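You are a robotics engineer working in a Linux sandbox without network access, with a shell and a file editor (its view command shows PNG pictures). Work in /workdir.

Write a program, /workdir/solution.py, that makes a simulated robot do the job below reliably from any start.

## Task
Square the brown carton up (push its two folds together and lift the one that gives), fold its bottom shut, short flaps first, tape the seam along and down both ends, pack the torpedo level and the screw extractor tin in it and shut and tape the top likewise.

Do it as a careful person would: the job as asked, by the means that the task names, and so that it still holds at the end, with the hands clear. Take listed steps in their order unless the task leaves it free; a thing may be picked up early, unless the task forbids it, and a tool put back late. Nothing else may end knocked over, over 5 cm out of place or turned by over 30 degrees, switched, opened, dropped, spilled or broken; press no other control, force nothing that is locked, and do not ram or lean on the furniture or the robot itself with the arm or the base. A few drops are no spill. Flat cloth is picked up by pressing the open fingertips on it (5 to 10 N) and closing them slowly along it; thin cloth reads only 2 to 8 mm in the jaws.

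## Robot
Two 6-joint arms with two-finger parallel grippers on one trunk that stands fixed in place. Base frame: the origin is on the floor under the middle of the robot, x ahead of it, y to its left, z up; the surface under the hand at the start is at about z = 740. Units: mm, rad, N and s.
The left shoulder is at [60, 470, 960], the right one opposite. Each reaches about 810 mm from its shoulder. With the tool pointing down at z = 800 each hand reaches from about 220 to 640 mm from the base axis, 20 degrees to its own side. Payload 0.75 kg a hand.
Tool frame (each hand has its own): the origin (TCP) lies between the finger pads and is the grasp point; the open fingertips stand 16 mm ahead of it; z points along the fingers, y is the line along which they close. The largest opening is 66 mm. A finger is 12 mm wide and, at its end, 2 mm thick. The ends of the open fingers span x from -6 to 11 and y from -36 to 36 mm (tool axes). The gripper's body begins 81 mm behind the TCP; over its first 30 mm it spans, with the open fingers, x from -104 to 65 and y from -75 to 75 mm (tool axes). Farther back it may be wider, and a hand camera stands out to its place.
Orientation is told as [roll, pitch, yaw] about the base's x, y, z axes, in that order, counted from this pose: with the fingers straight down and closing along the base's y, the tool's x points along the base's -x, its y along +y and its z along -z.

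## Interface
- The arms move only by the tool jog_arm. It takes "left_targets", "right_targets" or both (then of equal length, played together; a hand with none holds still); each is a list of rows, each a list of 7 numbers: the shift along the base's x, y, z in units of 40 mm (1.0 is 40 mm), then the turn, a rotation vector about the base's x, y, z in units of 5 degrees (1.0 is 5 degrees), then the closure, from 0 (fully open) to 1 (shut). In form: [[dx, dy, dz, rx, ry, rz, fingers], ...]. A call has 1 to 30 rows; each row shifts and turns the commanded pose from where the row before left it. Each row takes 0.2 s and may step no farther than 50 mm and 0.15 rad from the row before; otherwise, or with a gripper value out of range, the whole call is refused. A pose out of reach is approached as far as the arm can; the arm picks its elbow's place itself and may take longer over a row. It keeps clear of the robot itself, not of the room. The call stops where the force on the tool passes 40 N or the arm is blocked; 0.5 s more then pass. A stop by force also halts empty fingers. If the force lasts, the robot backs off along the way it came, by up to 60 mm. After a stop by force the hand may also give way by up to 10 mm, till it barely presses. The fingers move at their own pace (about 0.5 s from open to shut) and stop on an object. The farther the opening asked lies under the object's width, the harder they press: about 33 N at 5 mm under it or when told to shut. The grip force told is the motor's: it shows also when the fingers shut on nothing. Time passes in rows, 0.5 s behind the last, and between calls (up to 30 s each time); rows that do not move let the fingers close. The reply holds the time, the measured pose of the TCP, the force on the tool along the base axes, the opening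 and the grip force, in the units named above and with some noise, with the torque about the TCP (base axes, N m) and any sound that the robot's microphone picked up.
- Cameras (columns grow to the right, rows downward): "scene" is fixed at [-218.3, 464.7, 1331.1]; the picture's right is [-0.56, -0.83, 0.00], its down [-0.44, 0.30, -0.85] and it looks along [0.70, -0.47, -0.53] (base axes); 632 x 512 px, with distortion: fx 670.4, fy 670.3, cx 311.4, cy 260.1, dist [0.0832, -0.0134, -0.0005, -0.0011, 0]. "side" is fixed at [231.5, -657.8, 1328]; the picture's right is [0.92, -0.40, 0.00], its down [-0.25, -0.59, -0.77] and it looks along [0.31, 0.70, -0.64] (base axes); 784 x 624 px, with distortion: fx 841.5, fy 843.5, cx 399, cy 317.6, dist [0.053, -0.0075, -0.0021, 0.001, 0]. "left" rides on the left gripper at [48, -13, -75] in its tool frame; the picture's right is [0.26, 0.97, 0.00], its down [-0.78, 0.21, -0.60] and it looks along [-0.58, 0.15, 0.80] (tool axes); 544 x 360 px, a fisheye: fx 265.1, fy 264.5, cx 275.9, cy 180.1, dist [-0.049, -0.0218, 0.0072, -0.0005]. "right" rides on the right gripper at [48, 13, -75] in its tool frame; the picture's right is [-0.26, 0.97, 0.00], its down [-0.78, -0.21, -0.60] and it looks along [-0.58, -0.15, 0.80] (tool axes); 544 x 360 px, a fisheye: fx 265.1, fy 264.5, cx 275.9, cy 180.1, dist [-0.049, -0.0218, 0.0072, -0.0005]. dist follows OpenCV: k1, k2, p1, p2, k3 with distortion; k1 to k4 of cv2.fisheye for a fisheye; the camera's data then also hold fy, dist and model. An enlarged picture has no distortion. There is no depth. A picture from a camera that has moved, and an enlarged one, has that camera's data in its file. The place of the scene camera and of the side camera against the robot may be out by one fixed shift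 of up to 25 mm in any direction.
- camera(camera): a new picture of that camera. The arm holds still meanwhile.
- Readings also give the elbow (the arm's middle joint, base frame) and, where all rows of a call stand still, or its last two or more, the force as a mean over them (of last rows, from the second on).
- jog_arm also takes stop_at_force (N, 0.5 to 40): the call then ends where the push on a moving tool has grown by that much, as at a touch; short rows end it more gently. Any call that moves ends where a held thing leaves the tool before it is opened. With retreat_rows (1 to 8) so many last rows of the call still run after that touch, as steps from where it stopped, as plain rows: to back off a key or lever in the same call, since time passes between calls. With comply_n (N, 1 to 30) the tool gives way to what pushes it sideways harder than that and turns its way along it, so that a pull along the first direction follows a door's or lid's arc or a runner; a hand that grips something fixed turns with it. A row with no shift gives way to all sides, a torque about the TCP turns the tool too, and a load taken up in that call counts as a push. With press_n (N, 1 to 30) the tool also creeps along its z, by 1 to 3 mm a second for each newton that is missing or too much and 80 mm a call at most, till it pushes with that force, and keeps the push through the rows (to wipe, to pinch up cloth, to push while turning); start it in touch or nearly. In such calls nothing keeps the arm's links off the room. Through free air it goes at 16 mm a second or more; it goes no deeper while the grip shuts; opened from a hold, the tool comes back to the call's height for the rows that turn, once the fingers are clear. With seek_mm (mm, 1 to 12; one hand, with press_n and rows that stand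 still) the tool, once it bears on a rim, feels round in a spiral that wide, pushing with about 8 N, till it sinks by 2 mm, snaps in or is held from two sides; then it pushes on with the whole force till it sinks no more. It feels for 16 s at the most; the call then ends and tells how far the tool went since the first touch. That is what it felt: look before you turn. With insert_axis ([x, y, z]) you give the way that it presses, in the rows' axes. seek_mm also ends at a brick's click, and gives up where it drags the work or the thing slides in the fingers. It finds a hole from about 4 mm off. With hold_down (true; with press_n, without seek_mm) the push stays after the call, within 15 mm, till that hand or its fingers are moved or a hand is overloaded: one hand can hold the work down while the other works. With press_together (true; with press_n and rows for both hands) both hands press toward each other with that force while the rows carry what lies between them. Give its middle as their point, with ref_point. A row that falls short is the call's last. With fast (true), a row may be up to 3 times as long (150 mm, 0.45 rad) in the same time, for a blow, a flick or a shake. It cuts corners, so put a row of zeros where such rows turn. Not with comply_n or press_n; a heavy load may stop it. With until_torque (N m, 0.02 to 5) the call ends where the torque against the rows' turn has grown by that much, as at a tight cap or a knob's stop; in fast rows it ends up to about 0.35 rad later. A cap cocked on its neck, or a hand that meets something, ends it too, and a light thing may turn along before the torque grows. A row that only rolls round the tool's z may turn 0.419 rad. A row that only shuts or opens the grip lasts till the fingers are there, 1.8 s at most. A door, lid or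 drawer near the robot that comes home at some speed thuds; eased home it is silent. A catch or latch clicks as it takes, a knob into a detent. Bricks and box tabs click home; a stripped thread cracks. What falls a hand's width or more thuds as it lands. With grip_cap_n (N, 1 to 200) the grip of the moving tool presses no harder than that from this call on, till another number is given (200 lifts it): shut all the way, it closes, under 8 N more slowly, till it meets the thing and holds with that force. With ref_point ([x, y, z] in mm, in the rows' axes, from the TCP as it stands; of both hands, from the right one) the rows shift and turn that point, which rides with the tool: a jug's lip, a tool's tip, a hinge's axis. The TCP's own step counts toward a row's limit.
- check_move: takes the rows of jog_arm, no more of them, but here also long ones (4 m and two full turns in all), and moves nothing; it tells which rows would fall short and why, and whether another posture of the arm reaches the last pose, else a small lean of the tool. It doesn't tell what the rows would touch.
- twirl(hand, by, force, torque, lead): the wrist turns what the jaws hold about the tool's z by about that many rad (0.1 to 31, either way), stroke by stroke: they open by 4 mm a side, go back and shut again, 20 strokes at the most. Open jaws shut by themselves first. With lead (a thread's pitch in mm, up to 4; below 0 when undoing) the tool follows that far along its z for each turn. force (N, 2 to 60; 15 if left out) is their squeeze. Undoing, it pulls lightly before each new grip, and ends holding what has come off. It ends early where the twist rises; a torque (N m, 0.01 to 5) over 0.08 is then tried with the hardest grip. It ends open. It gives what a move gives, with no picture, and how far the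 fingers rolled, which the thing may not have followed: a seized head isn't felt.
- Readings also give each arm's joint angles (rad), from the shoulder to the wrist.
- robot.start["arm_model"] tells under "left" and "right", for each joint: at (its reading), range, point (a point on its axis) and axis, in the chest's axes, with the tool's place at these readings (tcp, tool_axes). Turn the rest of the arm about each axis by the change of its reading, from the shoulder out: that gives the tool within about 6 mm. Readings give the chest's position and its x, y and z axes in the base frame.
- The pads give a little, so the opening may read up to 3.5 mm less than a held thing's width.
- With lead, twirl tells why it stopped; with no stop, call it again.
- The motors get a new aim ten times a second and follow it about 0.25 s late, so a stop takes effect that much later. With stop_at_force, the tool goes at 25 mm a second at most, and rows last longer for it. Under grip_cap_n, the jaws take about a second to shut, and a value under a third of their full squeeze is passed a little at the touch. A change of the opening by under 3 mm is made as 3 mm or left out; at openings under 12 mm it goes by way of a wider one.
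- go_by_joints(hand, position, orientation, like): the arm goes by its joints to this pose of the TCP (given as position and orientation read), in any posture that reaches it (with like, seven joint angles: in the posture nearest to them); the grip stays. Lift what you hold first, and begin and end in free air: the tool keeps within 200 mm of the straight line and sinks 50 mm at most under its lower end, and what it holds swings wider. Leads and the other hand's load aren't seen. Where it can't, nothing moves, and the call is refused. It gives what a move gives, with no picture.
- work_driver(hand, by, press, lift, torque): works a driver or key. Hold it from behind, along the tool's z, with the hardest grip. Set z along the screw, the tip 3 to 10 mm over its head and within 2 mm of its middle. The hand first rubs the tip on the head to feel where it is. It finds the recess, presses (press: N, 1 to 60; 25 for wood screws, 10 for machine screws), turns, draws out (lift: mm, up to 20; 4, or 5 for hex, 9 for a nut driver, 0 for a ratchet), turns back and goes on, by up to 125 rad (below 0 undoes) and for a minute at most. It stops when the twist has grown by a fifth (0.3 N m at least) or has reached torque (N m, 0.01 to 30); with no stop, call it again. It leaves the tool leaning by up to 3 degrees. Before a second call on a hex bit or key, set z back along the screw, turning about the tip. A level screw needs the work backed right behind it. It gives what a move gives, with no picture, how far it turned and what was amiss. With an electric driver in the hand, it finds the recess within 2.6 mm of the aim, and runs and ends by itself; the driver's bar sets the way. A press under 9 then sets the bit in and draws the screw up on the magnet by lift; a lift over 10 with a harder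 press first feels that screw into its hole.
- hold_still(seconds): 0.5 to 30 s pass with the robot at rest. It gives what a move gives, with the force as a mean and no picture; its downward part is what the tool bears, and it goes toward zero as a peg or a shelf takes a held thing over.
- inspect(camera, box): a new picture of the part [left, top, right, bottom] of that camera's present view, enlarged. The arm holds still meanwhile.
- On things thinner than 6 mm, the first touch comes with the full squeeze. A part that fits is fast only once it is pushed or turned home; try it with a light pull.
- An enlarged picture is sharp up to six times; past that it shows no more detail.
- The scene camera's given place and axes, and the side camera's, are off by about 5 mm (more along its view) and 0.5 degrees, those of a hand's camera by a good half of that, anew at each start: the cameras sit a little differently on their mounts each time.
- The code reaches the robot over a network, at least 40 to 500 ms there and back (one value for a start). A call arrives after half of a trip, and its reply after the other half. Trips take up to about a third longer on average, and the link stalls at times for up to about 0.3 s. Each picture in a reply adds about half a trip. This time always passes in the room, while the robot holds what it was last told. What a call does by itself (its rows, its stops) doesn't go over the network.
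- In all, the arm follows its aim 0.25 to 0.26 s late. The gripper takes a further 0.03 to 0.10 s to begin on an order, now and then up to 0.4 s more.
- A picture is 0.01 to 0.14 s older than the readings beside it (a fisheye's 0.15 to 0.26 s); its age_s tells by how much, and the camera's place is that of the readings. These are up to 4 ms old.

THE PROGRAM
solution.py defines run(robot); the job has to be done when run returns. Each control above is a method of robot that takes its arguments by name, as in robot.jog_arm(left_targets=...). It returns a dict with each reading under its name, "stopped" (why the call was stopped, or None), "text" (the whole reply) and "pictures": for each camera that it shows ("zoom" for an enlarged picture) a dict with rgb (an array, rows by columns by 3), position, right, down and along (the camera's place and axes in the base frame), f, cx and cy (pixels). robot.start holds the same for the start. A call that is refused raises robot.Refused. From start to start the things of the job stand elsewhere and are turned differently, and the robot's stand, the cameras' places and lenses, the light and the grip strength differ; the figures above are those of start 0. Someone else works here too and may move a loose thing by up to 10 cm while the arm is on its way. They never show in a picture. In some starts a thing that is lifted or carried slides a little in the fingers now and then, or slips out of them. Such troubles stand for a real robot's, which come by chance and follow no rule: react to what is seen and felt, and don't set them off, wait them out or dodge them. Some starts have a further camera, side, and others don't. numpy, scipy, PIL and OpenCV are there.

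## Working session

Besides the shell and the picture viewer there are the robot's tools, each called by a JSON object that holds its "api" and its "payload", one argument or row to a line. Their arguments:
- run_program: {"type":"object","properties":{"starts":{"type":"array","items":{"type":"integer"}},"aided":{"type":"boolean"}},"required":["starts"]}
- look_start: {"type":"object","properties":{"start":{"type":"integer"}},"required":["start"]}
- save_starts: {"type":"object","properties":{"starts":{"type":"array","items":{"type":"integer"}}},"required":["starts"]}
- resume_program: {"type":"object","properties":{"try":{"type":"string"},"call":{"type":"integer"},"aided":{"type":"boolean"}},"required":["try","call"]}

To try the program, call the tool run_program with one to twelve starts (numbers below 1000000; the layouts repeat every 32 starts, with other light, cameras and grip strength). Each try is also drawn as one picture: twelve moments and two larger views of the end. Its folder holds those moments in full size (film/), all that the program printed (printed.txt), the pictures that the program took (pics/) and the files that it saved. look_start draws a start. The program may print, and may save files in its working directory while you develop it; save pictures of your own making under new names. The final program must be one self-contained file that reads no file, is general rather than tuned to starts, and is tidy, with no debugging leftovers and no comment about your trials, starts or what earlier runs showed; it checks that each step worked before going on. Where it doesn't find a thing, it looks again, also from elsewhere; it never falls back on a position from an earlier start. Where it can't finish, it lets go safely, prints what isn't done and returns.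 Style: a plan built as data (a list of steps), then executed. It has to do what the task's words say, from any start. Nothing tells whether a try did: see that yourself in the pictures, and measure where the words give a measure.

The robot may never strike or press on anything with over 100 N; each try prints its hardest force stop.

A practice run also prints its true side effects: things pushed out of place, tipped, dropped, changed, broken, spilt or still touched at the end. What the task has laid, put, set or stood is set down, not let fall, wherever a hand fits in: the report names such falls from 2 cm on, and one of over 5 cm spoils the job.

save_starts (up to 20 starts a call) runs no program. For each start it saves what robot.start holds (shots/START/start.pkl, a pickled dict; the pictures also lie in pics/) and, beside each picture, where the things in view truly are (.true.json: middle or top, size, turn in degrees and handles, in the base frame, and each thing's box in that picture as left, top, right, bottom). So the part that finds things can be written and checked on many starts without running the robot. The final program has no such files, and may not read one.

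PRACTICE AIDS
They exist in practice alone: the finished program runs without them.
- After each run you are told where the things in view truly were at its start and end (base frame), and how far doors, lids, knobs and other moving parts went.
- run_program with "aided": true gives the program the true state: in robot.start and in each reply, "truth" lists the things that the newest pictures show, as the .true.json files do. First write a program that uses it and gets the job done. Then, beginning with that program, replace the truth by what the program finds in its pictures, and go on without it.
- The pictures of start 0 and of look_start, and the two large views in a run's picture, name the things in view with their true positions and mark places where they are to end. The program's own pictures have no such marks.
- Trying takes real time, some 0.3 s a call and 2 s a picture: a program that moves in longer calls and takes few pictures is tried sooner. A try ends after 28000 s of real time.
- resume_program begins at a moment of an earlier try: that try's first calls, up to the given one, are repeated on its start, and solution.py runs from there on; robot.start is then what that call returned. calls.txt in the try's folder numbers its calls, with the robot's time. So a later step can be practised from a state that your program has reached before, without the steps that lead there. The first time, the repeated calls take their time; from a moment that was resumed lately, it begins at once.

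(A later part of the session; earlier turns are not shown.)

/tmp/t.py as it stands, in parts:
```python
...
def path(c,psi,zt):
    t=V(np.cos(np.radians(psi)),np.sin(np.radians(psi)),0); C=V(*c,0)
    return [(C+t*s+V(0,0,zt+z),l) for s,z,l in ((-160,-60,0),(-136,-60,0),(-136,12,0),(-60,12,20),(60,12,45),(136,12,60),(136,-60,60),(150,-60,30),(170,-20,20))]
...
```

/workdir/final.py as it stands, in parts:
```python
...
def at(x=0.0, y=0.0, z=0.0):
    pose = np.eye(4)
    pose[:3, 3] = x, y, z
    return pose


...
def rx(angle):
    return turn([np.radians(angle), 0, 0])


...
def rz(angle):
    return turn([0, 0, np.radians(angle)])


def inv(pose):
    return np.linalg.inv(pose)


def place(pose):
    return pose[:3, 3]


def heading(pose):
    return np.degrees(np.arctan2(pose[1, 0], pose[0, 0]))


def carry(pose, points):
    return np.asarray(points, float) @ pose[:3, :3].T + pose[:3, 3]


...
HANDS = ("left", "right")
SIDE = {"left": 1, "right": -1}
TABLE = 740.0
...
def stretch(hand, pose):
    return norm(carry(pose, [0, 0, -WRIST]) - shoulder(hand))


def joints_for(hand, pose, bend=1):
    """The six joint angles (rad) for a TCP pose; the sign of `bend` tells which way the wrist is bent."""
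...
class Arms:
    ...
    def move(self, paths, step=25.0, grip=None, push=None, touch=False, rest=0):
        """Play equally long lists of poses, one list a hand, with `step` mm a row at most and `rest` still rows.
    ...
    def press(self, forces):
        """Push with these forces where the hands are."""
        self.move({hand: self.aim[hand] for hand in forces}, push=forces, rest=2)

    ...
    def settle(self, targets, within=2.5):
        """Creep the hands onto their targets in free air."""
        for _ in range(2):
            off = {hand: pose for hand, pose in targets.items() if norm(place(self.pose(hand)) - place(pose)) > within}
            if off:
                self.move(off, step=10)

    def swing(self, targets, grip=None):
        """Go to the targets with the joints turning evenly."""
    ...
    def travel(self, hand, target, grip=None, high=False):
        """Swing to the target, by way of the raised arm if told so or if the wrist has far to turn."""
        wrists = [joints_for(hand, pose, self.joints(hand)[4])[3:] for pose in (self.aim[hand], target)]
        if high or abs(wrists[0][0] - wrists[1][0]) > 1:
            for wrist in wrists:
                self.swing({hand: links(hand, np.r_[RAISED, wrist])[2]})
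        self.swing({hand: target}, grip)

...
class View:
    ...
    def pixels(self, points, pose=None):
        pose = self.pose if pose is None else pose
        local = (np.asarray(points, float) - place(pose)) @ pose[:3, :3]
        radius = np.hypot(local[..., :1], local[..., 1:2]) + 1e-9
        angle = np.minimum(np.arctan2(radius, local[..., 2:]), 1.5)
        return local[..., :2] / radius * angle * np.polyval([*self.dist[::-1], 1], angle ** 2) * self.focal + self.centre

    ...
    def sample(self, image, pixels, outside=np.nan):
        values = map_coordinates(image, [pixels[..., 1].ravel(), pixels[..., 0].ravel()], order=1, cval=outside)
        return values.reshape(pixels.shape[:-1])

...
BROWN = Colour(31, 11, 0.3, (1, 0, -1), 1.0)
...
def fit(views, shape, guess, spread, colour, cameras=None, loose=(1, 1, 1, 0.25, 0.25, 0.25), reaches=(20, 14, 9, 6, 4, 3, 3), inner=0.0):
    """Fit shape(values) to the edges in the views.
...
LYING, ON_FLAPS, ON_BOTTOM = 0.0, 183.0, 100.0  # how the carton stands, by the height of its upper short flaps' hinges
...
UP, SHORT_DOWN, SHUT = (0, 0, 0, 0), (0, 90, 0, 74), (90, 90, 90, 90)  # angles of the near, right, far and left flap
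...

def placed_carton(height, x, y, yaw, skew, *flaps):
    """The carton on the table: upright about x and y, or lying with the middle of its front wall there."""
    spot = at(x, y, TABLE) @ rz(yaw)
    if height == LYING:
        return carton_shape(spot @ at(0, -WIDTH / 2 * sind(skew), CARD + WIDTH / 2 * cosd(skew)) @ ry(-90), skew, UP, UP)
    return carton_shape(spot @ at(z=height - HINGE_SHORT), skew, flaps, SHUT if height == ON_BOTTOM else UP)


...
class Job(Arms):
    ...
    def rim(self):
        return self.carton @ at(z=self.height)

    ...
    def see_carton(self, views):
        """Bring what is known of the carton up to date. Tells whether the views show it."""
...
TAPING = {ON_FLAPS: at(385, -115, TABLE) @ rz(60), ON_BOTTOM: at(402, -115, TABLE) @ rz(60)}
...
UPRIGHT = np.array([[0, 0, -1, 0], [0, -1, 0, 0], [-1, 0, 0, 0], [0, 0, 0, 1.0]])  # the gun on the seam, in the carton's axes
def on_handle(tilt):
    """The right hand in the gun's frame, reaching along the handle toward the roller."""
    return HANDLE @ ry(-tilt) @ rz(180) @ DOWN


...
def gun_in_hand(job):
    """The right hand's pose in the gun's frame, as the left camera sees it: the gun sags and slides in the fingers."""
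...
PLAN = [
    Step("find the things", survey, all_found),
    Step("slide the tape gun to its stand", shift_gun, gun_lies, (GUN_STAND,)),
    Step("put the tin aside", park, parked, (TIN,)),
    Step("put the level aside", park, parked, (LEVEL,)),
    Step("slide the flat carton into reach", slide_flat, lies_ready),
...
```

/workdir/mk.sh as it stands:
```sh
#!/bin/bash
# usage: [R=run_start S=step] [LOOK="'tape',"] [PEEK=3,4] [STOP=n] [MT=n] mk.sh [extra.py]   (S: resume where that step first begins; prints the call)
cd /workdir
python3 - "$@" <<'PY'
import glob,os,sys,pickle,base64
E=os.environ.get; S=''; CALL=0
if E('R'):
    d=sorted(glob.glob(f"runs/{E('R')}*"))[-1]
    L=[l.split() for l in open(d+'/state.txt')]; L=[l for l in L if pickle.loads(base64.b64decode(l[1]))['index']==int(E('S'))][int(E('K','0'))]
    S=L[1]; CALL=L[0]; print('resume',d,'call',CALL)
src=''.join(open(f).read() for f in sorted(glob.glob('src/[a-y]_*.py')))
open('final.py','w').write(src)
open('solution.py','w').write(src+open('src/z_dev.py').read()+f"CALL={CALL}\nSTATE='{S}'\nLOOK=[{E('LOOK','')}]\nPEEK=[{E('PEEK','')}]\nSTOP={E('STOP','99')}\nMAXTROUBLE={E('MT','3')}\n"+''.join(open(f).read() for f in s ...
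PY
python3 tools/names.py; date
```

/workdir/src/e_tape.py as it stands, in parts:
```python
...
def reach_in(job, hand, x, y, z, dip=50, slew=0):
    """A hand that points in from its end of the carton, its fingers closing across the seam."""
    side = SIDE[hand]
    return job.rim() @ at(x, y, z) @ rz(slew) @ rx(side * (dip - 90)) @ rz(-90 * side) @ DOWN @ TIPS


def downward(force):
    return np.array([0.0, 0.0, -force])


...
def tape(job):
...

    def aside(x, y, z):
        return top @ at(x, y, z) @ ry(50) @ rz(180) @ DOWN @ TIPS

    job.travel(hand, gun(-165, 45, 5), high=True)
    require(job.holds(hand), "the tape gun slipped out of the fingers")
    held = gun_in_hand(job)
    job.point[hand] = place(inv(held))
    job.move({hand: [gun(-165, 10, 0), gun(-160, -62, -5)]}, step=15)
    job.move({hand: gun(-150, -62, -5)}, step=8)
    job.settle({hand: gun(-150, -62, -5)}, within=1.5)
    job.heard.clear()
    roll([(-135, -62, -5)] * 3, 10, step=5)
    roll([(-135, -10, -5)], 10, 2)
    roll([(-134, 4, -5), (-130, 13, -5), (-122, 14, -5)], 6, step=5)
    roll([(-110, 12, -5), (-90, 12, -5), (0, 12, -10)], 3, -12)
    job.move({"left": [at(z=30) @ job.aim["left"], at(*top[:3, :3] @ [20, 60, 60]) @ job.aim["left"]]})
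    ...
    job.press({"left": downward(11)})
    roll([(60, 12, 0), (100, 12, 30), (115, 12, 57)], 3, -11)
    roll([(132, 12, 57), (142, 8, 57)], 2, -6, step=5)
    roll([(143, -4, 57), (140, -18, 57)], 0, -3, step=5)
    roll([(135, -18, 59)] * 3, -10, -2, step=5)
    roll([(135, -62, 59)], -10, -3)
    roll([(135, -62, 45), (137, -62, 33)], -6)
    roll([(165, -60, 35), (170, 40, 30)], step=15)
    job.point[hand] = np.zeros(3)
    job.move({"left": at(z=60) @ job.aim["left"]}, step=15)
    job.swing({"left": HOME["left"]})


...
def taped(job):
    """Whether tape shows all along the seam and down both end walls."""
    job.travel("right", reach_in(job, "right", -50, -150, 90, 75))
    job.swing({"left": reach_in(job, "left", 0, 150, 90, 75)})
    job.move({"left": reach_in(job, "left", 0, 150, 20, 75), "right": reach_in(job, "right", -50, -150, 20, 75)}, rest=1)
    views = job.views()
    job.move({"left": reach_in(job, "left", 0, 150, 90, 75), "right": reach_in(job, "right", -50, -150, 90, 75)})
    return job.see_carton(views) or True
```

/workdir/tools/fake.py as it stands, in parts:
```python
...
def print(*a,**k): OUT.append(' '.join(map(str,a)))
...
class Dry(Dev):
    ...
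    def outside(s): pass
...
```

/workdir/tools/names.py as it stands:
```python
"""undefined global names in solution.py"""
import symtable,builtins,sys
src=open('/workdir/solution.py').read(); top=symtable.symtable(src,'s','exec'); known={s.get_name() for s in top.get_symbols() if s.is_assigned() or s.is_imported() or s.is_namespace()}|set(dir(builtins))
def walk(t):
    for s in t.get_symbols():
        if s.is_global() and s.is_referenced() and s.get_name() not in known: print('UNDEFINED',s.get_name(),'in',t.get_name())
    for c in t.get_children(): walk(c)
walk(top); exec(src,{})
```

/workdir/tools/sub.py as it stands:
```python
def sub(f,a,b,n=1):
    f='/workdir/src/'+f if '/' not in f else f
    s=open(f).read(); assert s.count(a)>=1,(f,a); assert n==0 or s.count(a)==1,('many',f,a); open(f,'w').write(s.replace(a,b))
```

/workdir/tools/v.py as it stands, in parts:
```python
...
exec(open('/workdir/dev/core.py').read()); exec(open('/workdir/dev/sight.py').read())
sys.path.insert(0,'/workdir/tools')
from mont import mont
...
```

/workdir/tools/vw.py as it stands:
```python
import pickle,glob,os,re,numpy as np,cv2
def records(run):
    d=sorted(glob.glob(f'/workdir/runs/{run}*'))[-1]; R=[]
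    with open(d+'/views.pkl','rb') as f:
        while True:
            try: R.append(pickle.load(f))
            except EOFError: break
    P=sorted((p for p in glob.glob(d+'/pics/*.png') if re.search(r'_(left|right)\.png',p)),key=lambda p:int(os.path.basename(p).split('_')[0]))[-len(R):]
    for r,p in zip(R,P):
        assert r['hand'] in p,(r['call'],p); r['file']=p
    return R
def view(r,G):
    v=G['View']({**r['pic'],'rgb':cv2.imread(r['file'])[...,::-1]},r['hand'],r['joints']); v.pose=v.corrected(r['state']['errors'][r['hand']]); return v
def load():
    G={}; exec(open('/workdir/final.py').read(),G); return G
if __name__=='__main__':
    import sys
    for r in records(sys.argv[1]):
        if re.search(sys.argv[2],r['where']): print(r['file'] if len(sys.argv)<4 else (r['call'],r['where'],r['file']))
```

View /tmp/m.png

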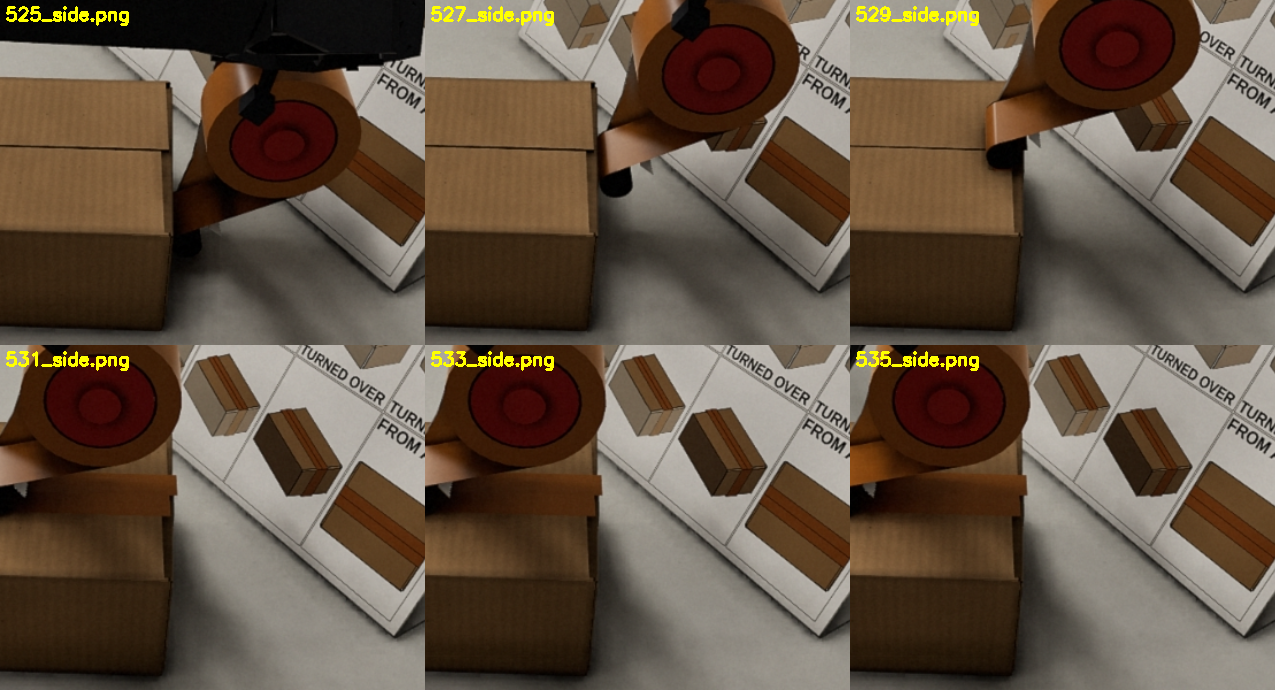

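```bash
cd /workdir && for r in 061 058; do echo == $r; grep -n -B1 "heard" runs/${r}_start19/log.txt | cut -c1-200 | head -40; done; sed -n 1,200p dev/s4.py | grep -n "roll\|def tape" | head -40
```

```text
== 061
6-     inhand (2 -3 2) (-1 1 1) carton (-2 2) -1 true (-1 138 -6) lean 57 side -1 steer -4 [90.2, 90.3, 0.4, 1.2]
7:   TEXT ['heard: rip']
--
9-     inhand (-1 -17 2) (0 1 -4) carton (-2 2) -1 true (-1 136 -22) lean 53 side -0 steer -2 [90.2, 90.3, 0.4, 1.2]
10:   TEXT ['heard: rip']
--
12-     inhand (-1 -21 3) (0 1 -6) carton (-2 1) -1 true (-7 137 -67) lean 51 side 0 steer -2 [90.2, 90.3, 0.4, 1.1]
13:   TEXT ['heard: snap']
== 058
42-     inhand (3 12 -42) (-2 14 4) carton (10 -9) 1 true (29 -130 7) lean -4 [90.3, 90.3, -0.5, 1.7]
43:   TEXT ['heard: rip, snap']
--
45-     inhand (4 -3 -29) (1 10 -1) carton (10 -9) 1 true (24 27 15) lean -13 [90.3, 90.3, -0.6, 1.8]
46:   TEXT ['heard: rip']
63:def tape(b):
69:    def roll(stops, along=0, up=0, step=8):
84:    roll([(-135, -62, -5)] * 3, 10, step=5); gs(b, 'wall', top)
85:    roll([(-135, -10, -5)], 10, 2); gs(b, 'risen', top)
86:    roll([(-134, 4, -5), (-130, 13, -5), (-122, 14, -5)], 6, step=5)
87:    roll([(-110, 12, -5), (-90, 12, -5), (0, 12, -10)], 3, -12); gs(b, 'half', top)
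92:    roll([(60, 12, 0), (100, 12, 30), (115, 12, 57)], 3, -11); gs(b, 'end', top)
93:    roll([(132, 12, 57), (142, 8, 57)], 2, -6, step=5)
94:    roll([(143, -4, 57), (140, -18, 57)], 0, -3, step=5); gs(b, 'over', top)
95:    roll([(135, -18, 59)] * 3, -10, -2, step=5)
96:    roll([(135, -62, 59)], -10, -3); gs(b, 'down', top)
97:    roll([(135, -62, 45), (137, -62, 33)], -6); gs(b, 'cut', top)
98:    roll([(165, -60, 35), (170, 40, 30)], step=15)
```

```bash
cd /workdir && cat > tools/ears.py <<'E'
import sys; sys.path.insert(0,'/workdir/tools')
from vw import *
G=load(); globals().update({k:G[k] for k in ('at','carry','rz','Job','placed_carton','fit','BROWN','heading','place','TABLE','SHUT')})
def unrolled(views,rim):
    out=[]
    for v in views:
        s=1 if v.hand=='left' else -1
        t,x=np.meshgrid(np.arange(-130,105,1.0),np.arange(-90,91,1.0),indexing='ij')
        P=np.stack([x,s*np.minimum(123.7+t,123.7),6-np.maximum(t,0)],-1)
        px=v.pixels(carry(rim,P)); im=np.stack([v.sample(v.rgb[...,c],px,0) for c in range(3)],-1)
        im=np.ascontiguousarray(np.clip(im*230,0,255).astype(np.uint8)[...,::-1])
        for k in range(0,101,20): cv2.line(im,(0,130+k),(12,130+k),(0,255,255),1)
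        out.append(im)
    return np.hstack(out)
if __name__=='__main__':
    ims=[]
    for run in sys.argv[1:]:
        R=[r for r in records(run) if 'taped' in r['where']]
        for a,b in zip(R[::2],R[1::2]):
            V=[view(a,G),view(b,G)]; S=a['state']; c=S['carton']
            f=fit(V,lambda v:placed_carton(S['height'],*v),[*place(c)[:2],heading(c),0,*SHUT],[20,20,6,3,3,3,3,3],BROWN,inner=0.3)
            im=unrolled(V,at(*f.values[:2],TABLE+S['height'])@rz(f.values[2]))
            cv2.putText(im,'%s %d %.2f'%(run,S['index'],f.share),(15,12),0,0.45,(0,255,255),1); ims.append(im)
    n=min(4,len(ims)); ims+=[0*ims[0]]*(-len(ims)%n)
    M=np.vstack([np.hstack(ims[i:i+n]) for i in range(0,len(ims),n)])
    cv2.imwrite('/tmp/m.png',cv2.resize(M,None,fx=1.6,fy=1.6) if n<3 else M)
E
python3 tools/ears.py 068_start0
```

```text
(no output)
```

View /tmp/m.png

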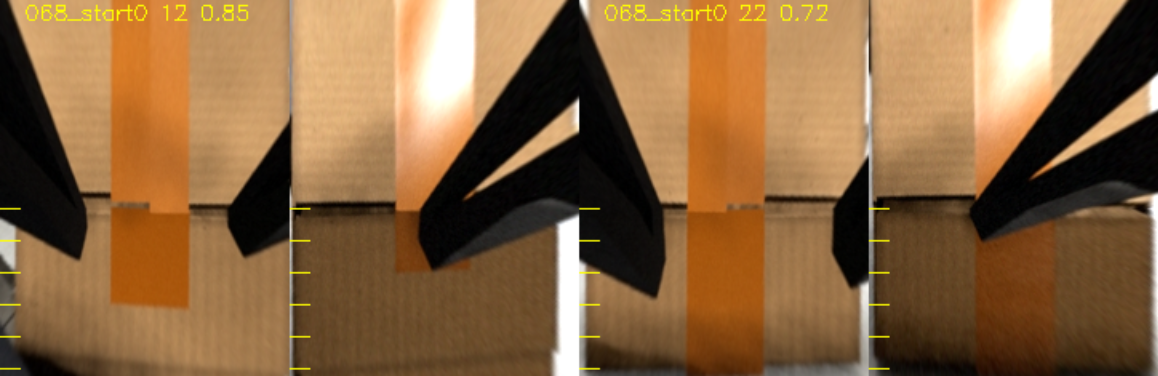

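```bash
cd /workdir && python3 - <<'E'
exec(open('final.py').read())
for H in (ON_FLAPS,ON_BOTTOM):
  for tilt in (35,43,50):
    top=TAPING[H]@at(z=H+6)
    for lean in (-5,-15,-25,-35,-45):
        P=top@at(0,-150,-62)@rx(-lean)@UPRIGHT@on_handle(tilt); Q=top@at(0,-135,25)@rx(-lean)@UPRIGHT@on_handle(tilt)
        print(H,tilt,lean,place(P).round(),round(stretch('right',P)),round(stretch('right',Q)),np.degrees(joints_for('right',P,-1)).round())
E
grep -n "def \|^GUN\|roller\|blade" old/*.py | grep -i "gun\|roller\|blade" | head
```

```text
183.0 35 -5 [ 557. -213. 1050.] 483 517 [  15.   17.   86. -125.  -49.  110.]
183.0 35 -15 [ 584. -229. 1038.] 512 540 [  10.   25.   76. -123.  -59.  116.]
183.0 35 -25 [ 609. -243. 1022.] 539 561 [   7.   34.   66. -120.  -68.  122.]
183.0 35 -35 [ 630. -256. 1001.] 563 579 [   4.   43.   54. -117.  -75.  129.]
183.0 35 -45 [ 649. -266.  976.] 586 594 [   2.   54.   41. -113.  -82.  138.]
183.0 43 -5 [ 557. -213. 1050.] 505 541 [  16.   19.   78. -138.  -55.  122.]
183.0 43 -15 [ 584. -229. 1038.] 534 564 [  11.   28.   68. -133.  -66.  125.]
183.0 43 -25 [ 609. -243. 1022.] 562 586 [   8.   38.   55. -129.  -75.  130.]
183.0 43 -35 [ 630. -256. 1001.] 587 605 [   5.   50.   40. -124.  -85.  138.]
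183.0 43 -45 [ 649. -266.  976.] 610 620 [   3.   66.   16. -119.  -94.  151.]
183.0 50 -5 [ 557. -213. 1050.] 525 562 [  17.   22.   71. -147.  -62.  130.]
183.0 50 -15 [ 584. -229. 1038.] 554 586 [  13.   31.   59. -141.  -73.  132.]
183.0 50 -25 [ 609. -243. 1022.] 582 608 [   9.   43.   43. -135.  -84.  137.]
183.0 50 -35 [ 630. -256. 1001.] 608 627 [   6.   61.   16. -128.  -97.  149.]
183.0 50 -45 [ 649. -266.  976.] 632 643 [   4.   65.   16. -122. -100.  151.]
100.0 35 -5 [ 574. -213.  967.] 470 490 [  14.   25.   90. -115.  -44.   96.]
100.0 35 -15 [ 601. -229.  955.] 503 518 [  10.   33.   79. -116.  -54.  104.]
100.0 35 -25 [ 626. -243.  939.] 536 544 [   7.   42.   67. -116.  -63.  112.]
100.0 35 -35 [ 647. -256.  918.] 566 569 [   4.   53.   53. -115.  -72.  122.]
100.0 35 -45 [ 666. -266.  893.] 595 591 [   2.   66.   33. -113.  -81.  134.]
100.0 43 -5 [ 574. -213.  967.] 489 512 [  15.   26.   84. -131.  -47.  110.]
100.0 43 -15 [ 601. -229.  955.] 523 541 [  11.   35.   72. -129.  -59.  115.]
100.0 43 -25 [ 626. -243.  939.] 557 568 [   8.   45.   58. -126.  -70.  122.]
100.0 43 -35 [ 647. -256.  918.] 588 593 [   5.   58.   39. -123.  -80.  131.]
100.0 43 -45 [ 666. -266.  893.] 618 615 [   3.   74.   16. -119.  -91.  144.]
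100.0 50 -5 [ 574. -213.  967.] 507 532 [  17.   28.   78. -142.  -53.  121.]
100.0 50 -15 [ 601. -229.  955.] 542 561 [  12.   37.   64. -138.  -65.  124.]
100.0 50 -25 [ 626. -243.  939.] 576 589 [   9.   49.   48. -134.  -77.  129.]
100.0 50 -35 [ 647. -256.  918.] 608 614 [   6.   69.   16. -129.  -92.  143.]
100.0 50 -45 [ 666. -266.  893.] 638 637 [   3.   73.   16. -123.  -96.  145.]
old/e3.py:1:def gunframe(b):
```

```bash
cd /workdir && python3 - <<'E'
import cv2,numpy as np,glob,os
P=sorted(glob.glob('/workdir/runs/068_start0/pics/*_side.png'),key=lambda p:int(os.path.basename(p).split('_')[0]))
n=lambda p:int(os.path.basename(p).split('_')[0])
print([n(p) for p in P if 195<n(p)<300])
S=[p for p in P if n(p) in (211,213,215,217,273,275)]
ims=[cv2.putText(cv2.resize(cv2.imread(p)[60:400,330:700],None,fx=1.15,fy=1.15),os.path.basename(p),(5,20),0,0.6,(0,255,255),2) for p in S][:6]
while len(ims)<6: ims.append(0*ims[0])
cv2.imwrite('/tmp/m.png',np.vstack([np.hstack(ims[:3]),np.hstack(ims[3:6])]))
E
```

```text
[197, 199, 202, 204, 206, 208, 210, 213, 215, 231, 235, 239, 242, 244, 259, 261, 263, 267, 269, 271, 273, 275, 277, 279, 281, 283, 286, 288, 290, 293, 295, 297, 299]
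```

View /tmp/m.png

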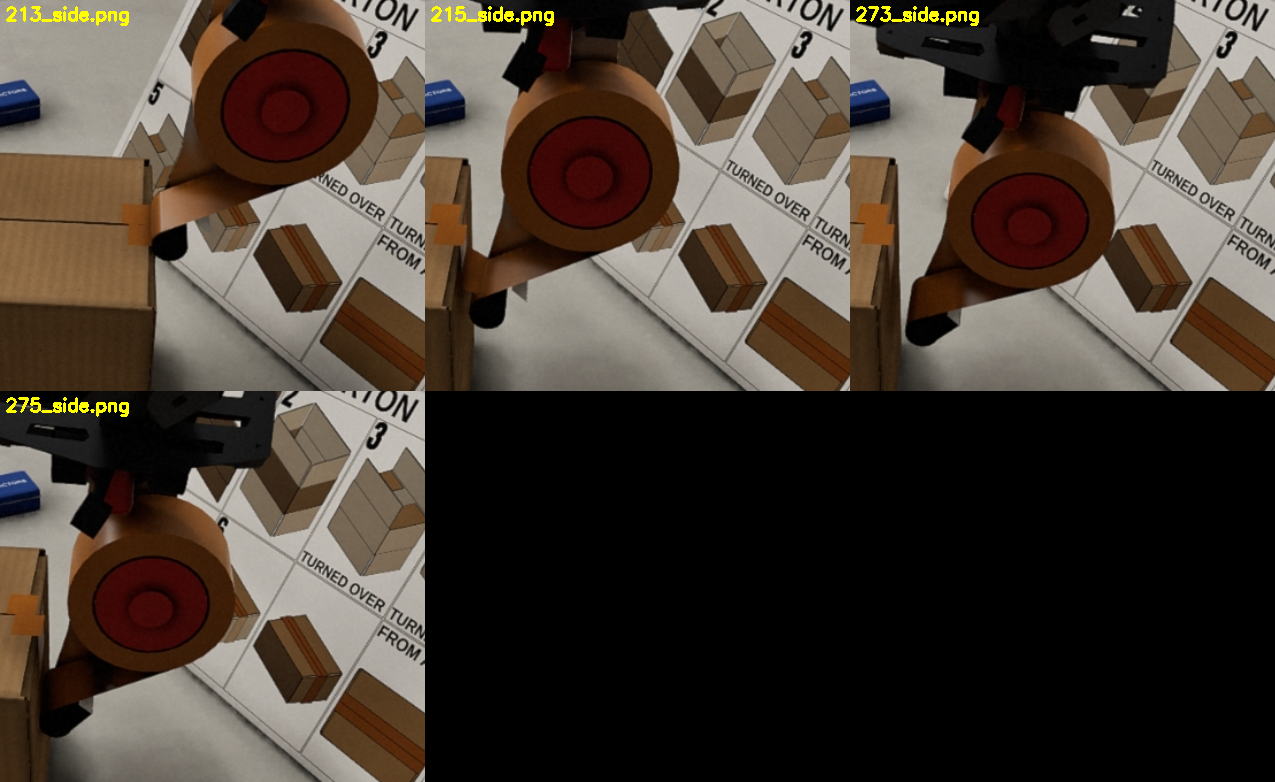

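```bash
cd /workdir && cat > dev/t1.py <<'E'
def tape_test(job):
    hand, top, held = "right", job.rim() @ at(z=6), on_handle(50)
    def gun(y, z, lean): return top @ at(0, y, z) @ rx(-lean) @ UPRIGHT @ held
    def roll(stops, along=0, up=0, step=8):
        job.move({hand: [gun(*stop) for stop in stops]}, step=step, touch=True, push={hand: top[:3, :3] @ [0, along, up]}); job.outside()
    job.travel(hand, gun(-165, 45, 5), high=True)
    held = gun_in_hand(job)
    job.point[hand] = place(inv(held))
    L=LEAN
    job.move({hand: [gun(-165, 10, 0), gun(-160, Z0, L)]}, step=15)
    job.move({hand: gun(-150, Z0, L)}, step=8)
    job.settle({hand: gun(-150, Z0, L)}, within=1.5)
    for F in FORCES: roll([(-135, Z0, L)] * 3, F, step=5)
    for z in range(Z0+8,30,8): roll([(-135, z, L)], FORCES[-1], 3)
    roll([(-175, 30, L)])
    roll([(-200, 60, L)])
    raise Halt
PLAN[11]=PLAN[11]._replace(do=tape_test)
E
echo "LEAN=-5;Z0=-62;FORCES=(3,6,10,14)" > /tmp/p.py; R=068_start0 S=11 ./mk.sh dev/t1.py /tmp/p.py
cat > tools/tl.sh <<'E'
cd /workdir; R=$(ls -d runs/* | sort -V | tail -1); grep -E "^m|true|TROU|CRASH|gun" $R/log.txt | sed -E 's/tilt 90 wall.*top [0-9? -]*//; s/^m [a-z_:0-9\/]* ?#[0-9]+ \| //; s/ w2[0-9]//' | awk '/^   true/{sub(/^ +/,""); print "   " $0; next}{printf "%s",$0}' | cut -c1-200 | tail -${N:-40}
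E
chmod +x tools/tl.sh
```

```text
resume runs/068_start0 call 158
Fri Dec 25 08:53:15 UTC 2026
```

{"api": "resume_program", "payload": {
  "try": "068_start0",
  "call": 158,
  "aided": true
}}

```text
start 0: the program ran to its end; ended at 353 s after 40 calls; force stops 0; side effects: pa carton back bottom is still touched; pa carton front bottom is still touched; pa gun is still touched; picture: runs/069_start0/film.png
truly, at the start (base frame, mm): brown carton middle [398.0, 5.0, 742.0], turned -86.0 degrees; torpedo level middle [363.0, 255.0, 759.0], turned -127.0 degrees; brown carton inside top [354.0, 2.0, 828.0], turned -86.0 degrees; screw extractor tin middle [561.0, 339.0, 755.0], turned -69.0 degrees; brown carton front bottom flap middle [305.0, -2.0, 742.0], turned to 0.0 degrees (shut 90.0, open 0.0); brown carton left bottom flap middle [306.0, 33.0, 749.0], turned to 0.0 degrees (shut 90.0, open 0.0); brown carton left wall middle [396.0, 40.0, 749.0], turned to 2.0 degrees (shut 90.0, open 0.0); brown carton back bottom flap middle [318.0, -172.0, 752.0], turned to 0.0 degrees (shut 90.0, open 0.0); brown carton back wall middle [412.0, -164.0, 752.0], turned to 178.0 degrees (shut 90.0, open 0.0); brown carton right bottom flap middle [325.0, -206.0, 745.0], turned to -0.0 degrees (shut 90.0, open 0.0); brown carton right wall middle [415.0, -200.0, 745.0], turned to 2.0 degrees (shut 90.0, open 0.0); brown carton front top flap middle [492.0, 12.0, 742.0], turned to 0.0 degrees (shut 90.0, open 0.0); brown carton left top flap middle [485.0, 47.0, 749.0], turned to 0.0 degrees (shut 90.0, open 0.0); brown carton back top flap middle [505.0, -157.0, 752.0], turned to 0.0 degrees (shut 90.0, open 0.0); brown carton right top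 flap middle [504.0, -192.0, 745.0], turned to -0.0 degrees (shut 90.0, open 0.0); leaflet middle [723.0, -59.0, 873.0], turned -80.0 degrees
truly, at the end (base frame, mm): brown carton middle [357.0, -189.0, 876.0], turned -27.0 degrees; torpedo level middle [346.0, 334.0, 759.0], turned 179.0 degrees; brown carton inside top [396.0, -112.0, 921.0], turned -27.0 degrees; screw extractor tin middle [549.0, 334.0, 755.0], turned 1.0 degrees; brown carton left bottom flap middle [325.0, -73.0, 923.0], turned to 90.1 degrees (shut 90.0, open 0.0); red tape gun middle [633.0, -235.0, 1119.0], turned 160.0 degrees; brown carton left wall middle [286.0, -55.0, 876.0], turned to 91.7 degrees (shut 90.0, open 0.0); brown carton back bottom flap middle [412.0, -70.0, 927.0], turned to 90.0 degrees (shut 90.0, open 0.0); brown carton front bottom flap middle [377.0, -150.0, 927.0], turned to 90.3 degrees (shut 90.0, open 0.0); brown carton back wall middle [432.0, -32.0, 876.0], turned to 88.3 degrees (shut 90.0, open 0.0); brown carton right bottom flap middle [464.0, -147.0, 923.0], turned to 90.4 degrees (shut 90.0, open 0.0); brown carton left top flap middle [286.0, -55.0, 786.0], turned to -0.0 degrees (shut 90.0, open 0.0); brown carton back top flap middle [432.0, -32.0, 783.0], turned to -0.3 degrees (shut 90.0, open 0.0); brown carton front top flap middle [358.0, -187.0, 783.0], turned to 2.7 degrees (shut 90.0, open 0.0); brown carton right wall middle [503.0, -166.0, 876.0], turned to 91.7 degrees (shut 90.0, open 0.0); brown carton right top flap middle [503.0, -166.0, 787.0], turned to 0.0 degrees (shut 90.0, open 0.0)
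truly, parts that move: brown carton front bottom flap turns from 90 (shut) to 0 (open) degrees: 0 at the start, 0 to 90.3 on the way, 90.3 at the end; brown carton left bottom flap turns from 90 (shut) to 0 (open) degrees: 0 at the start, 0 to 127.2 on the way, 90.1 at the end; brown carton left wall turns from 90 (shut) to 0 (open) degrees: 2 at the start, 2 to 92.1 on the way, 91.7 at the end; brown carton back bottom flap turns from 90 (shut) to 0 (open) degrees: 0 at the start, 0 to 90 on the way, 90 at the end; brown carton back wall turns from 90 (shut) to 0 (open) degrees: 178 at the start, 87.9 to 178 on the way, 88.3 at the end; brown carton right bottom flap turns from 90 (shut) to 0 (open) degrees: -0 at the start, -0 to 161.6 on the way, 90.4 at the end; brown carton right wall turns from 90 (shut) to 0 (open) degrees: 2 at the start, 2 to 92.1 on the way, 91.7 at the end; brown carton front top flap turns from 90 (shut) to 0 (open) degrees: 0 at the start, -1.3 to 3.9 on the way, 2.7 at the end
```

```bash
cd /workdir && tools/tl.sh
```

```text
r(600 -397 1319) e(22 0 -8) F(4 0 -6)r(470 -397 1167) e(-9 1 5)(-1 6 0) F(8 0 -5)r(548 -194 1160) e(-2 0 -2) F(-17 -7 -13)  gun (2 -1 5 35) 0.79/60 -> inhand (-7 1 42)(0 -15 0)   true (391 -110) 63 z8
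r(567 -215 1048) e(-5 -4 0) F(1 0 2)r(564 -205 1047) e(1 1 0) F(4 0 -1)r(552 -197 1036) e(2 2 -11) F(21 2 -4)   true (391 -110) 63 z876 | inhand (-4 -1 46)(-3 -15 0) roller (-6 -135 -77) lean -4 side 
r(550 -195 1035) e(0 4 -12) F(14 0 -7)   true (391 -110) 63 z876 | inhand (-3 2 45)(-1 -15 1) roller (-6 -135 -79) lean -4 side -1 steer -2 #168
r(545 -190 1034) e(-5 9 -13) F(16 0 -6)   true (391 -110) 63 z876 | inhand (-2 8 44)(0 -15 3) roller (-2 -135 -81) lean -1 side -1 steer -1 #170
r(540 -184 1035) e(-10 15 -12)(-1 0 3) F(19 1 -4)   true (391 -110) 63 z876 | inhand (0 16 42)(2 -15 6) roller (1 -135 -83) lean 1 side -1 steer 0 #172
r(541 -179 1047) e(-9 19 -8)(0 0 3) F(7 -2 -12)   true (391 -110) 63 z876 | inhand (-1 19 45)(1 -15 6) roller (5 -135 -71) lean 1 side -1 steer -1 #174
r(540 -179 1056) e(-9 20 -7)(0 0 3) F(8 -2 -12)   true (391 -110) 63 z876 | inhand (-1 18 47)(-1 -15 6) roller (5 -134 -62) lean 1 side -1 steer -3 #176
r(541 -179 1063) e(-9 20 -8)(0 0 3) F(7 -1 -12)   true (391 -110) 63 z876 | inhand (-1 18 46)(-1 -15 6) roller (5 -134 -54) lean 1 side -1 steer -3 #178
r(542 -178 1073) e(-8 21 -6)(0 0 3) F(5 -2 -12) TEXT heard: rip   true (391 -110) 63 z876 | inhand (-1 19 45)(2 -15 6) roller (8 -134 -44) lean 1 side -1 steer 0 #180
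r(542 -178 1081) e(-8 21 -7)(0 0 3) F(7 0 -12) TEXT heard: rip   true (391 -110) 63 z876 | inhand (-1 19 47)(-2 -15 6) roller (6 -135 -37) lean 1 side -1 steer -3 #182
r(542 -178 1089) e(-8 21 -6)(0 0 3) F(7 -1 -12)   true (391 -110) 63 z876 | inhand (-1 20 46)(0 -15 7) roller (7 -136 -30) lean 1 side -1 steer -1 #184
r(542 -178 1097) e(-8 21 -6)(0 0 3) F(6 -1 -12)   true (391 -110) 63 z876 | inhand (-1 19 47)(-2 -15 6) roller (6 -135 -21) lean 1 side -1 steer -3 #186
r(542 -178 1104) e(-8 21 -7)(0 0 3) F(8 -1 -12) TEXT heard: rip   true (391 -110) 63 z876 | inhand (-1 19 46)(-2 -15 6) roller (6 -135 -14) lean 1 side -1 steer -3 #188
r(542 -178 1113) e(-8 21 -6) F(7 -1 -12)   true (391 -110) 63 z876 | inhand (-2 18 46)(-1 -15 6) roller (7 -133 -4) lean 0 side -1 steer -2 #190
r(540 -175 1124) e(-10 24 -3)(1 1 3) F(4 0 -10)   true (391 -110) 63 z876 | inhand (-2 18 48)(-2 -16 6) roller (7 -127 7) lean -0 side -1 steer -3 #192
r(536 -171 1135) e(-14 28 0)(2 2 3) F(-4 -2 -11)   true (391 -110) 63 z876 | inhand (-2 1 46)(2 -16 1) roller (11 -102 22) lean -7 side -1 steer -1 #194
r(592 -217 1140) e(6 1 0) F(-19 -4 -12)   true (391 -110) 63 z876 | inhand (-2 -1 46)(1 -16 0) roller (-2 -179 24) lean -5 side -1 steer 2 #196
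r(616 -229 1168) e(9 0 -1) F(-24 -4 -15) TEXT heard: snap   true (391 -110) 63 z876 | inhand (-3 0 46)(1 -16 0) roller (-2 -207 53) lean -5 side -1 steer 2 #198
```

```bash
cd /workdir && python3 - <<'E'
import sys; sys.path.insert(0,'tools')
from sub import sub
s=open('src/e_tape.py').read()
a=s.index('    job.move({hand: [gun(-165, 10, 0), gun(-160, -62, -5)]}'); b=s.index('    job.point[hand] = np.zeros(3)')
s=s[:a]+'''    job.move({hand: [gun(-165, 10, 0), gun(-160, -52, -5)]}, step=15)
    job.move({hand: gun(-148, -52, -5)}, step=8)
    job.heard.clear()
    roll([(-135, -52, -5)] * 3, 14, step=5)
    roll([(-135, 0, -5)], 14, 3, step=5)
    job.move({hand: [gun(-136, 6, -5), gun(-136, 24, -5)]}, step=5)
    job.move({hand: gun(-118, 24, -5)}, step=5)
    roll([(-116, 12, -5)] * 2, 0, -13, step=5)
    roll([(-90, 12, -5), (0, 12, -10)], 3, -13)
    job.move({"left": [at(z=30) @ job.aim["left"], at(*top[:3, :3] @ [20, 60, 60]) @ job.aim["left"]]})
    job.swing({"left": aside(90, 50, 50)})
    job.move({"left": [aside(66, 40, 15), aside(62, 40, 0)]}, step=10, touch=True)
    job.press({"left": downward(13)})
    roll([(60, 12, 0), (100, 12, 30), (115, 12, 57), (126, 12, 57)], 3, -13)
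    job.move({hand: [gun(134, 14, 57), gun(152, 12, 57)]}, step=5)
    job.move({hand: gun(150, -14, 57)}, step=5)
    roll([(135, -14, 59)] * 2, -11, -2, step=5)
    roll([(135, -62, 59)], -11, -3, step=5)
    roll([(135, -62, 45), (137, -62, 33)], -6)
    job.move({hand: [gun(165, -60, 35), gun(175, 45, 30)]}, step=15)
'''+s[b:]
a=s.index('    job.travel("right", reach_in(job, "right", -50'); b=s.index('    return job.see_carton(views) or True')
s=s[:a]+'''    above = {"left": reach_in(job, "left", 0, 150, 80, 80), "right": reach_in(job, "right", -40, -140, 60, 85)}
    job.travel("right", above["right"])
    job.swing({"left": above["left"]})
    job.move({hand: reach_in(job, hand, 0, SIDE[hand] * 150, 20, 85) for hand in HANDS}, rest=1)
    views = job.views()
    job.move(above)
'''+s[b:]
open('src/e_tape.py','w').write(s)
E
R=068_start0 S=11 STOP=13 LOOK="'tape:'," ./mk.sh
```

```text
resume runs/068_start0 call 158
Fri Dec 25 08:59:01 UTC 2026
```

{"api": "resume_program", "payload": {
  "try": "068_start0",
  "call": 158,
  "aided": true
}}

```text
start 0: the program ran to its end; ended at 443 s after 66 calls; force stops 0; side effects: none; picture: runs/070_start0/film.png
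truly, at the start (base frame, mm): brown carton middle [398.0, 5.0, 742.0], turned -86.0 degrees; torpedo level middle [363.0, 255.0, 759.0], turned -127.0 degrees; brown carton inside top [354.0, 2.0, 828.0], turned -86.0 degrees; screw extractor tin middle [561.0, 339.0, 755.0], turned -69.0 degrees; brown carton front bottom flap middle [305.0, -2.0, 742.0], turned to 0.0 degrees (shut 90.0, open 0.0); brown carton left bottom flap middle [306.0, 33.0, 749.0], turned to 0.0 degrees (shut 90.0, open 0.0); brown carton left wall middle [396.0, 40.0, 749.0], turned to 2.0 degrees (shut 90.0, open 0.0); brown carton back bottom flap middle [318.0, -172.0, 752.0], turned to 0.0 degrees (shut 90.0, open 0.0); brown carton back wall middle [412.0, -164.0, 752.0], turned to 178.0 degrees (shut 90.0, open 0.0); brown carton right bottom flap middle [325.0, -206.0, 745.0], turned to -0.0 degrees (shut 90.0, open 0.0); brown carton right wall middle [415.0, -200.0, 745.0], turned to 2.0 degrees (shut 90.0, open 0.0); brown carton front top flap middle [492.0, 12.0, 742.0], turned to 0.0 degrees (shut 90.0, open 0.0); brown carton left top flap middle [485.0, 47.0, 749.0], turned to 0.0 degrees (shut 90.0, open 0.0); brown carton back top flap middle [505.0, -157.0, 752.0], turned to 0.0 degrees (shut 90.0, open 0.0); brown carton right top flap middle [504.0, -192.0, 745.0], turned to -0.0 degrees (shut 90.0, open 0.0); leaflet middle [723.0, -59.0, 873.0], turned -80.0 degrees
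truly, at the end (base frame, mm): brown carton middle [359.0, -186.0, 876.0], turned -27.0 degrees; torpedo level middle [346.0, 334.0, 759.0], turned 179.0 degrees; brown carton inside top [398.0, -109.0, 921.0], turned -27.0 degrees; screw extractor tin middle [549.0, 334.0, 755.0], turned 1.0 degrees; brown carton right bottom flap middle [466.0, -145.0, 923.0], turned to 90.4 degrees (shut 90.0, open 0.0); brown carton left bottom flap middle [327.0, -70.0, 923.0], turned to 90.0 degrees (shut 90.0, open 0.0); brown carton right wall middle [505.0, -163.0, 876.0], turned to 91.6 degrees (shut 90.0, open 0.0); brown carton left wall middle [288.0, -52.0, 876.0], turned to 91.6 degrees (shut 90.0, open 0.0); brown carton front bottom flap middle [379.0, -147.0, 927.0], turned to 90.2 degrees (shut 90.0, open 0.0); brown carton back bottom flap middle [414.0, -68.0, 927.0], turned to 90.3 degrees (shut 90.0, open 0.0); brown carton right top flap middle [505.0, -163.0, 787.0], turned to 0.0 degrees (shut 90.0, open 0.0); brown carton back wall middle [434.0, -29.0, 876.0], turned to 88.4 degrees (shut 90.0, open 0.0); brown carton left top flap middle [288.0, -52.0, 787.0], turned to -0.0 degrees (shut 90.0, open 0.0); brown carton front top flap middle [359.0, -186.0, 783.0], turned to 0.5 degrees (shut 90.0, open 0.0); brown carton back top flap middle [433.0, -30.0, 783.0], turned to 1.8 degrees (shut 90.0, open 0.0); leaflet middle [723.0, -59.0, 873.0], turned -80.0 degrees
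truly, parts that move: brown carton front bottom flap turns from 90 (shut) to 0 (open) degrees: 0 at the start, 0 to 90.3 on the way, 90.2 at the end; brown carton left bottom flap turns from 90 (shut) to 0 (open) degrees: 0 at the start, 0 to 90.3 on the way, 90 at the end; brown carton left wall turns from 90 (shut) to 0 (open) degrees: 2 at the start, 2 to 91.7 on the way, 91.6 at the end; brown carton back bottom flap turns from 90 (shut) to 0 (open) degrees: 0 at the start, 0 to 90.3 on the way, 90.3 at the end; brown carton back wall turns from 90 (shut) to 0 (open) degrees: 178 at the start, 88.3 to 178 on the way, 88.4 at the end; brown carton right bottom flap turns from 90 (shut) to 0 (open) degrees: -0 at the start, -0 to 90.4 on the way, 90.4 at the end; brown carton right wall turns from 90 (shut) to 0 (open) degrees: 2 at the start, 2 to 91.7 on the way, 91.6 at the end; brown carton front top flap turns from 90 (shut) to 0 (open) degrees: 0 at the start, 0 to 2.8 on the way, 0.5 at the end
```

```bash
cd /workdir && N=30 tools/tl.sh | head -24; python3 tools/ears.py 070_start0
```

```text
r(600 -397 1319) e(22 -1 -8) F(2 0 -10)   true (391 -110) 63 z876 | inhand (-4 4 41)(0 -14 1) roller (-35 -343 528) lean 178 side -29 steer 51 #160
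r(470 -396 1169) e(-9 1 7)(0 5 0) F(12 0 0)   true (391 -110) 63 z876 | inhand (-2 0 34)(-1 -12 1) roller (-266 -137 66) lean -11 side -22 steer 19 #162
r(548 -194 1158) e(-2 0 -4) F(-17 -7 -12)   true (391 -110) 63 z876 | inhand (-1 -1 33)(-1 -12 0) roller (-39 -162 43) lean 5 side -12 steer 1 #164
  gun (1 -1 5 38) 0.82/62 -> inhand (-4 1 33)(0 -12 0)   true (391 -110) 63 z876 | inhand (-1 -1 33)(-1 -12 0) roller (-39 -162 43) lean 5 side -12 steer 1 #165
r(567 -215 1059) e(-5 -4 0) F(0 0 1)   true (391 -110) 63 z876 | inhand (1 -2 32)(3 -11 0) roller (-7 -155 -57) lean -5 side -0 steer 4 #167
r(561 -204 1058) e(0 1 -1) F(6 0 -3)   true (391 -110) 63 z876 | inhand (0 0 32)(3 -11 1) roller (0 -145 -57) lean -5 side -0 steer 4 #169
r(541 -185 1044) e(-9 14 -14)(-1 1 3) F(22 2 -3)   true (391 -110) 63 z876 | inhand (3 16 33)(3 -11 6) roller (1 -134 -75) lean 0 side -1 steer 1 #171
r(543 -179 1106) e(-7 20 -5)(0 0 3) F(6 0 -11) TEXT heard: rip, rip   true (391 -110) 63 z876 | inhand (4 18 34)(0 -11 6) roller (9 -135 -14) lean 1 side 0 steer -1 #173
r(558 -198 1135) e(7 1 1) F(-16 -4 -13)   true (391 -110) 63 z876 | inhand (3 1 32)(2 -11 1) roller (6 -142 18) lean -4 side 1 steer 4 #175
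r(534 -190 1129) e(0 2 -6) F(19 5 1)   true (391 -110) 63 z876 | inhand (3 1 30)(3 -11 1) roller (0 -114 12) lean -5 side -0 steer 4 #177
r(528 -190 1124) e(-5 0 2) F(13 3 16) TEXT heard: rip   true (391 -110) 63 z876 | inhand (1 -6 34)(1 -12 -1) roller (-4 -100 11) lean -8 side 0 steer 3 #179
r(436 -140 1117) e(-8 3 -1) F(12 3 13) TEXT heard: rip, rip   true (391 -110) 63 z876 | inhand (-1 -10 37)(-1 -12 -3) roller (-6 25 12) lean -14 side -0 steer -0 #181
l(278 -30 1002) e(2 -1 -6) F(4 -14 1) w66   true (391 -109) 63 z876 | inhand (-1 -9 36)(-1 -12 -3) roller (-7 25 12) lean -14 side -0 steer -0 #183
l(394 7 992) e(0 3 3) F(-16 11 -2) w66   true (391 -109) 63 z876 | inhand (-2 -11 35)(0 -12 -3) roller (-6 27 13) lean -15 side -0 steer 0 #185
l(389 -26 948) e(-1 0 9) F(4 -3 8) w66   true (391 -109) 63 z876 | inhand (0 -9 33)(1 -11 -3) roller (-3 26 11) lean -15 side -0 steer 2 #187
l(385 -30 947) e(-5 -4 8) F(13 -10 28) w66   true (391 -109) 63 z876 | inhand (0 -10 32)(1 -11 -3) roller (-2 27 11) lean -15 side -0 steer 2 #189
r(141 11 1055) e(-14 1 -13)(-3 1 3) F(4 -12 -5) TEXT heard: rip   true (392 -107) 63 z876 | inhand (0 -6 31)(-1 -10 -1) roller (-6 139 -7) lean 57 side -3 steer -4 #192
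r(124 22 1079) e(-9 0 11) F(6 -13 -5)   true (392 -107) 63 z876 | inhand (0 -5 31)(0 -10 -1) roller (1 158 19) lean 58 side 0 steer -2 #194
r(137 19 1041) e(3 -2 -1) F(-2 -1 0)   true (392 -107) 63 z876 | inhand (0 -6 32)(0 -10 -1) roller (-2 145 -21) lean 57 side 0 steer -0 #196
r(151 12 1033) e(8 -4 -4) F(-6 3 2) TEXT heard: rip   true (392 -107) 63 z876 | inhand (-1 -18 30)(0 -10 -5) roller (-2 136 -36) lean 54 side 1 steer 1 #198
r(153 8 983) e(9 -8 -6) F(-8 5 0) TEXT heard: rip   true (393 -107) 63 z876 | inhand (-3 -22 26)(-1 -8 -6) roller (-2 137 -89) lean 52 side 1 steer -1 #200
r(199 -14 1041) e(-3 1 2) F(-8 15 -1)   true (393 -107) 63 z876 | inhand (-2 -22 32)(-1 -10 -6) roller (3 159 -74) lean 27 side 2 steer -0 #202
r(175 5 1144) e(-1 6 -6) F(1 3 -10) TEXT heard: snap   true (393 -107) 63 z876 | inhand (1 -12 30)(-1 -10 -3) roller (6 187 29) lean 28 side 1 steer 0 #204
l(388 -27 996) e(-2 -1 -3) F(-2 1 -6) w66   true (393 -107) 63 z876 | inhand (1 -13 30)(0 -10 -3) roller (6 188 30) lean 27 side 1 steer 1 #206
```

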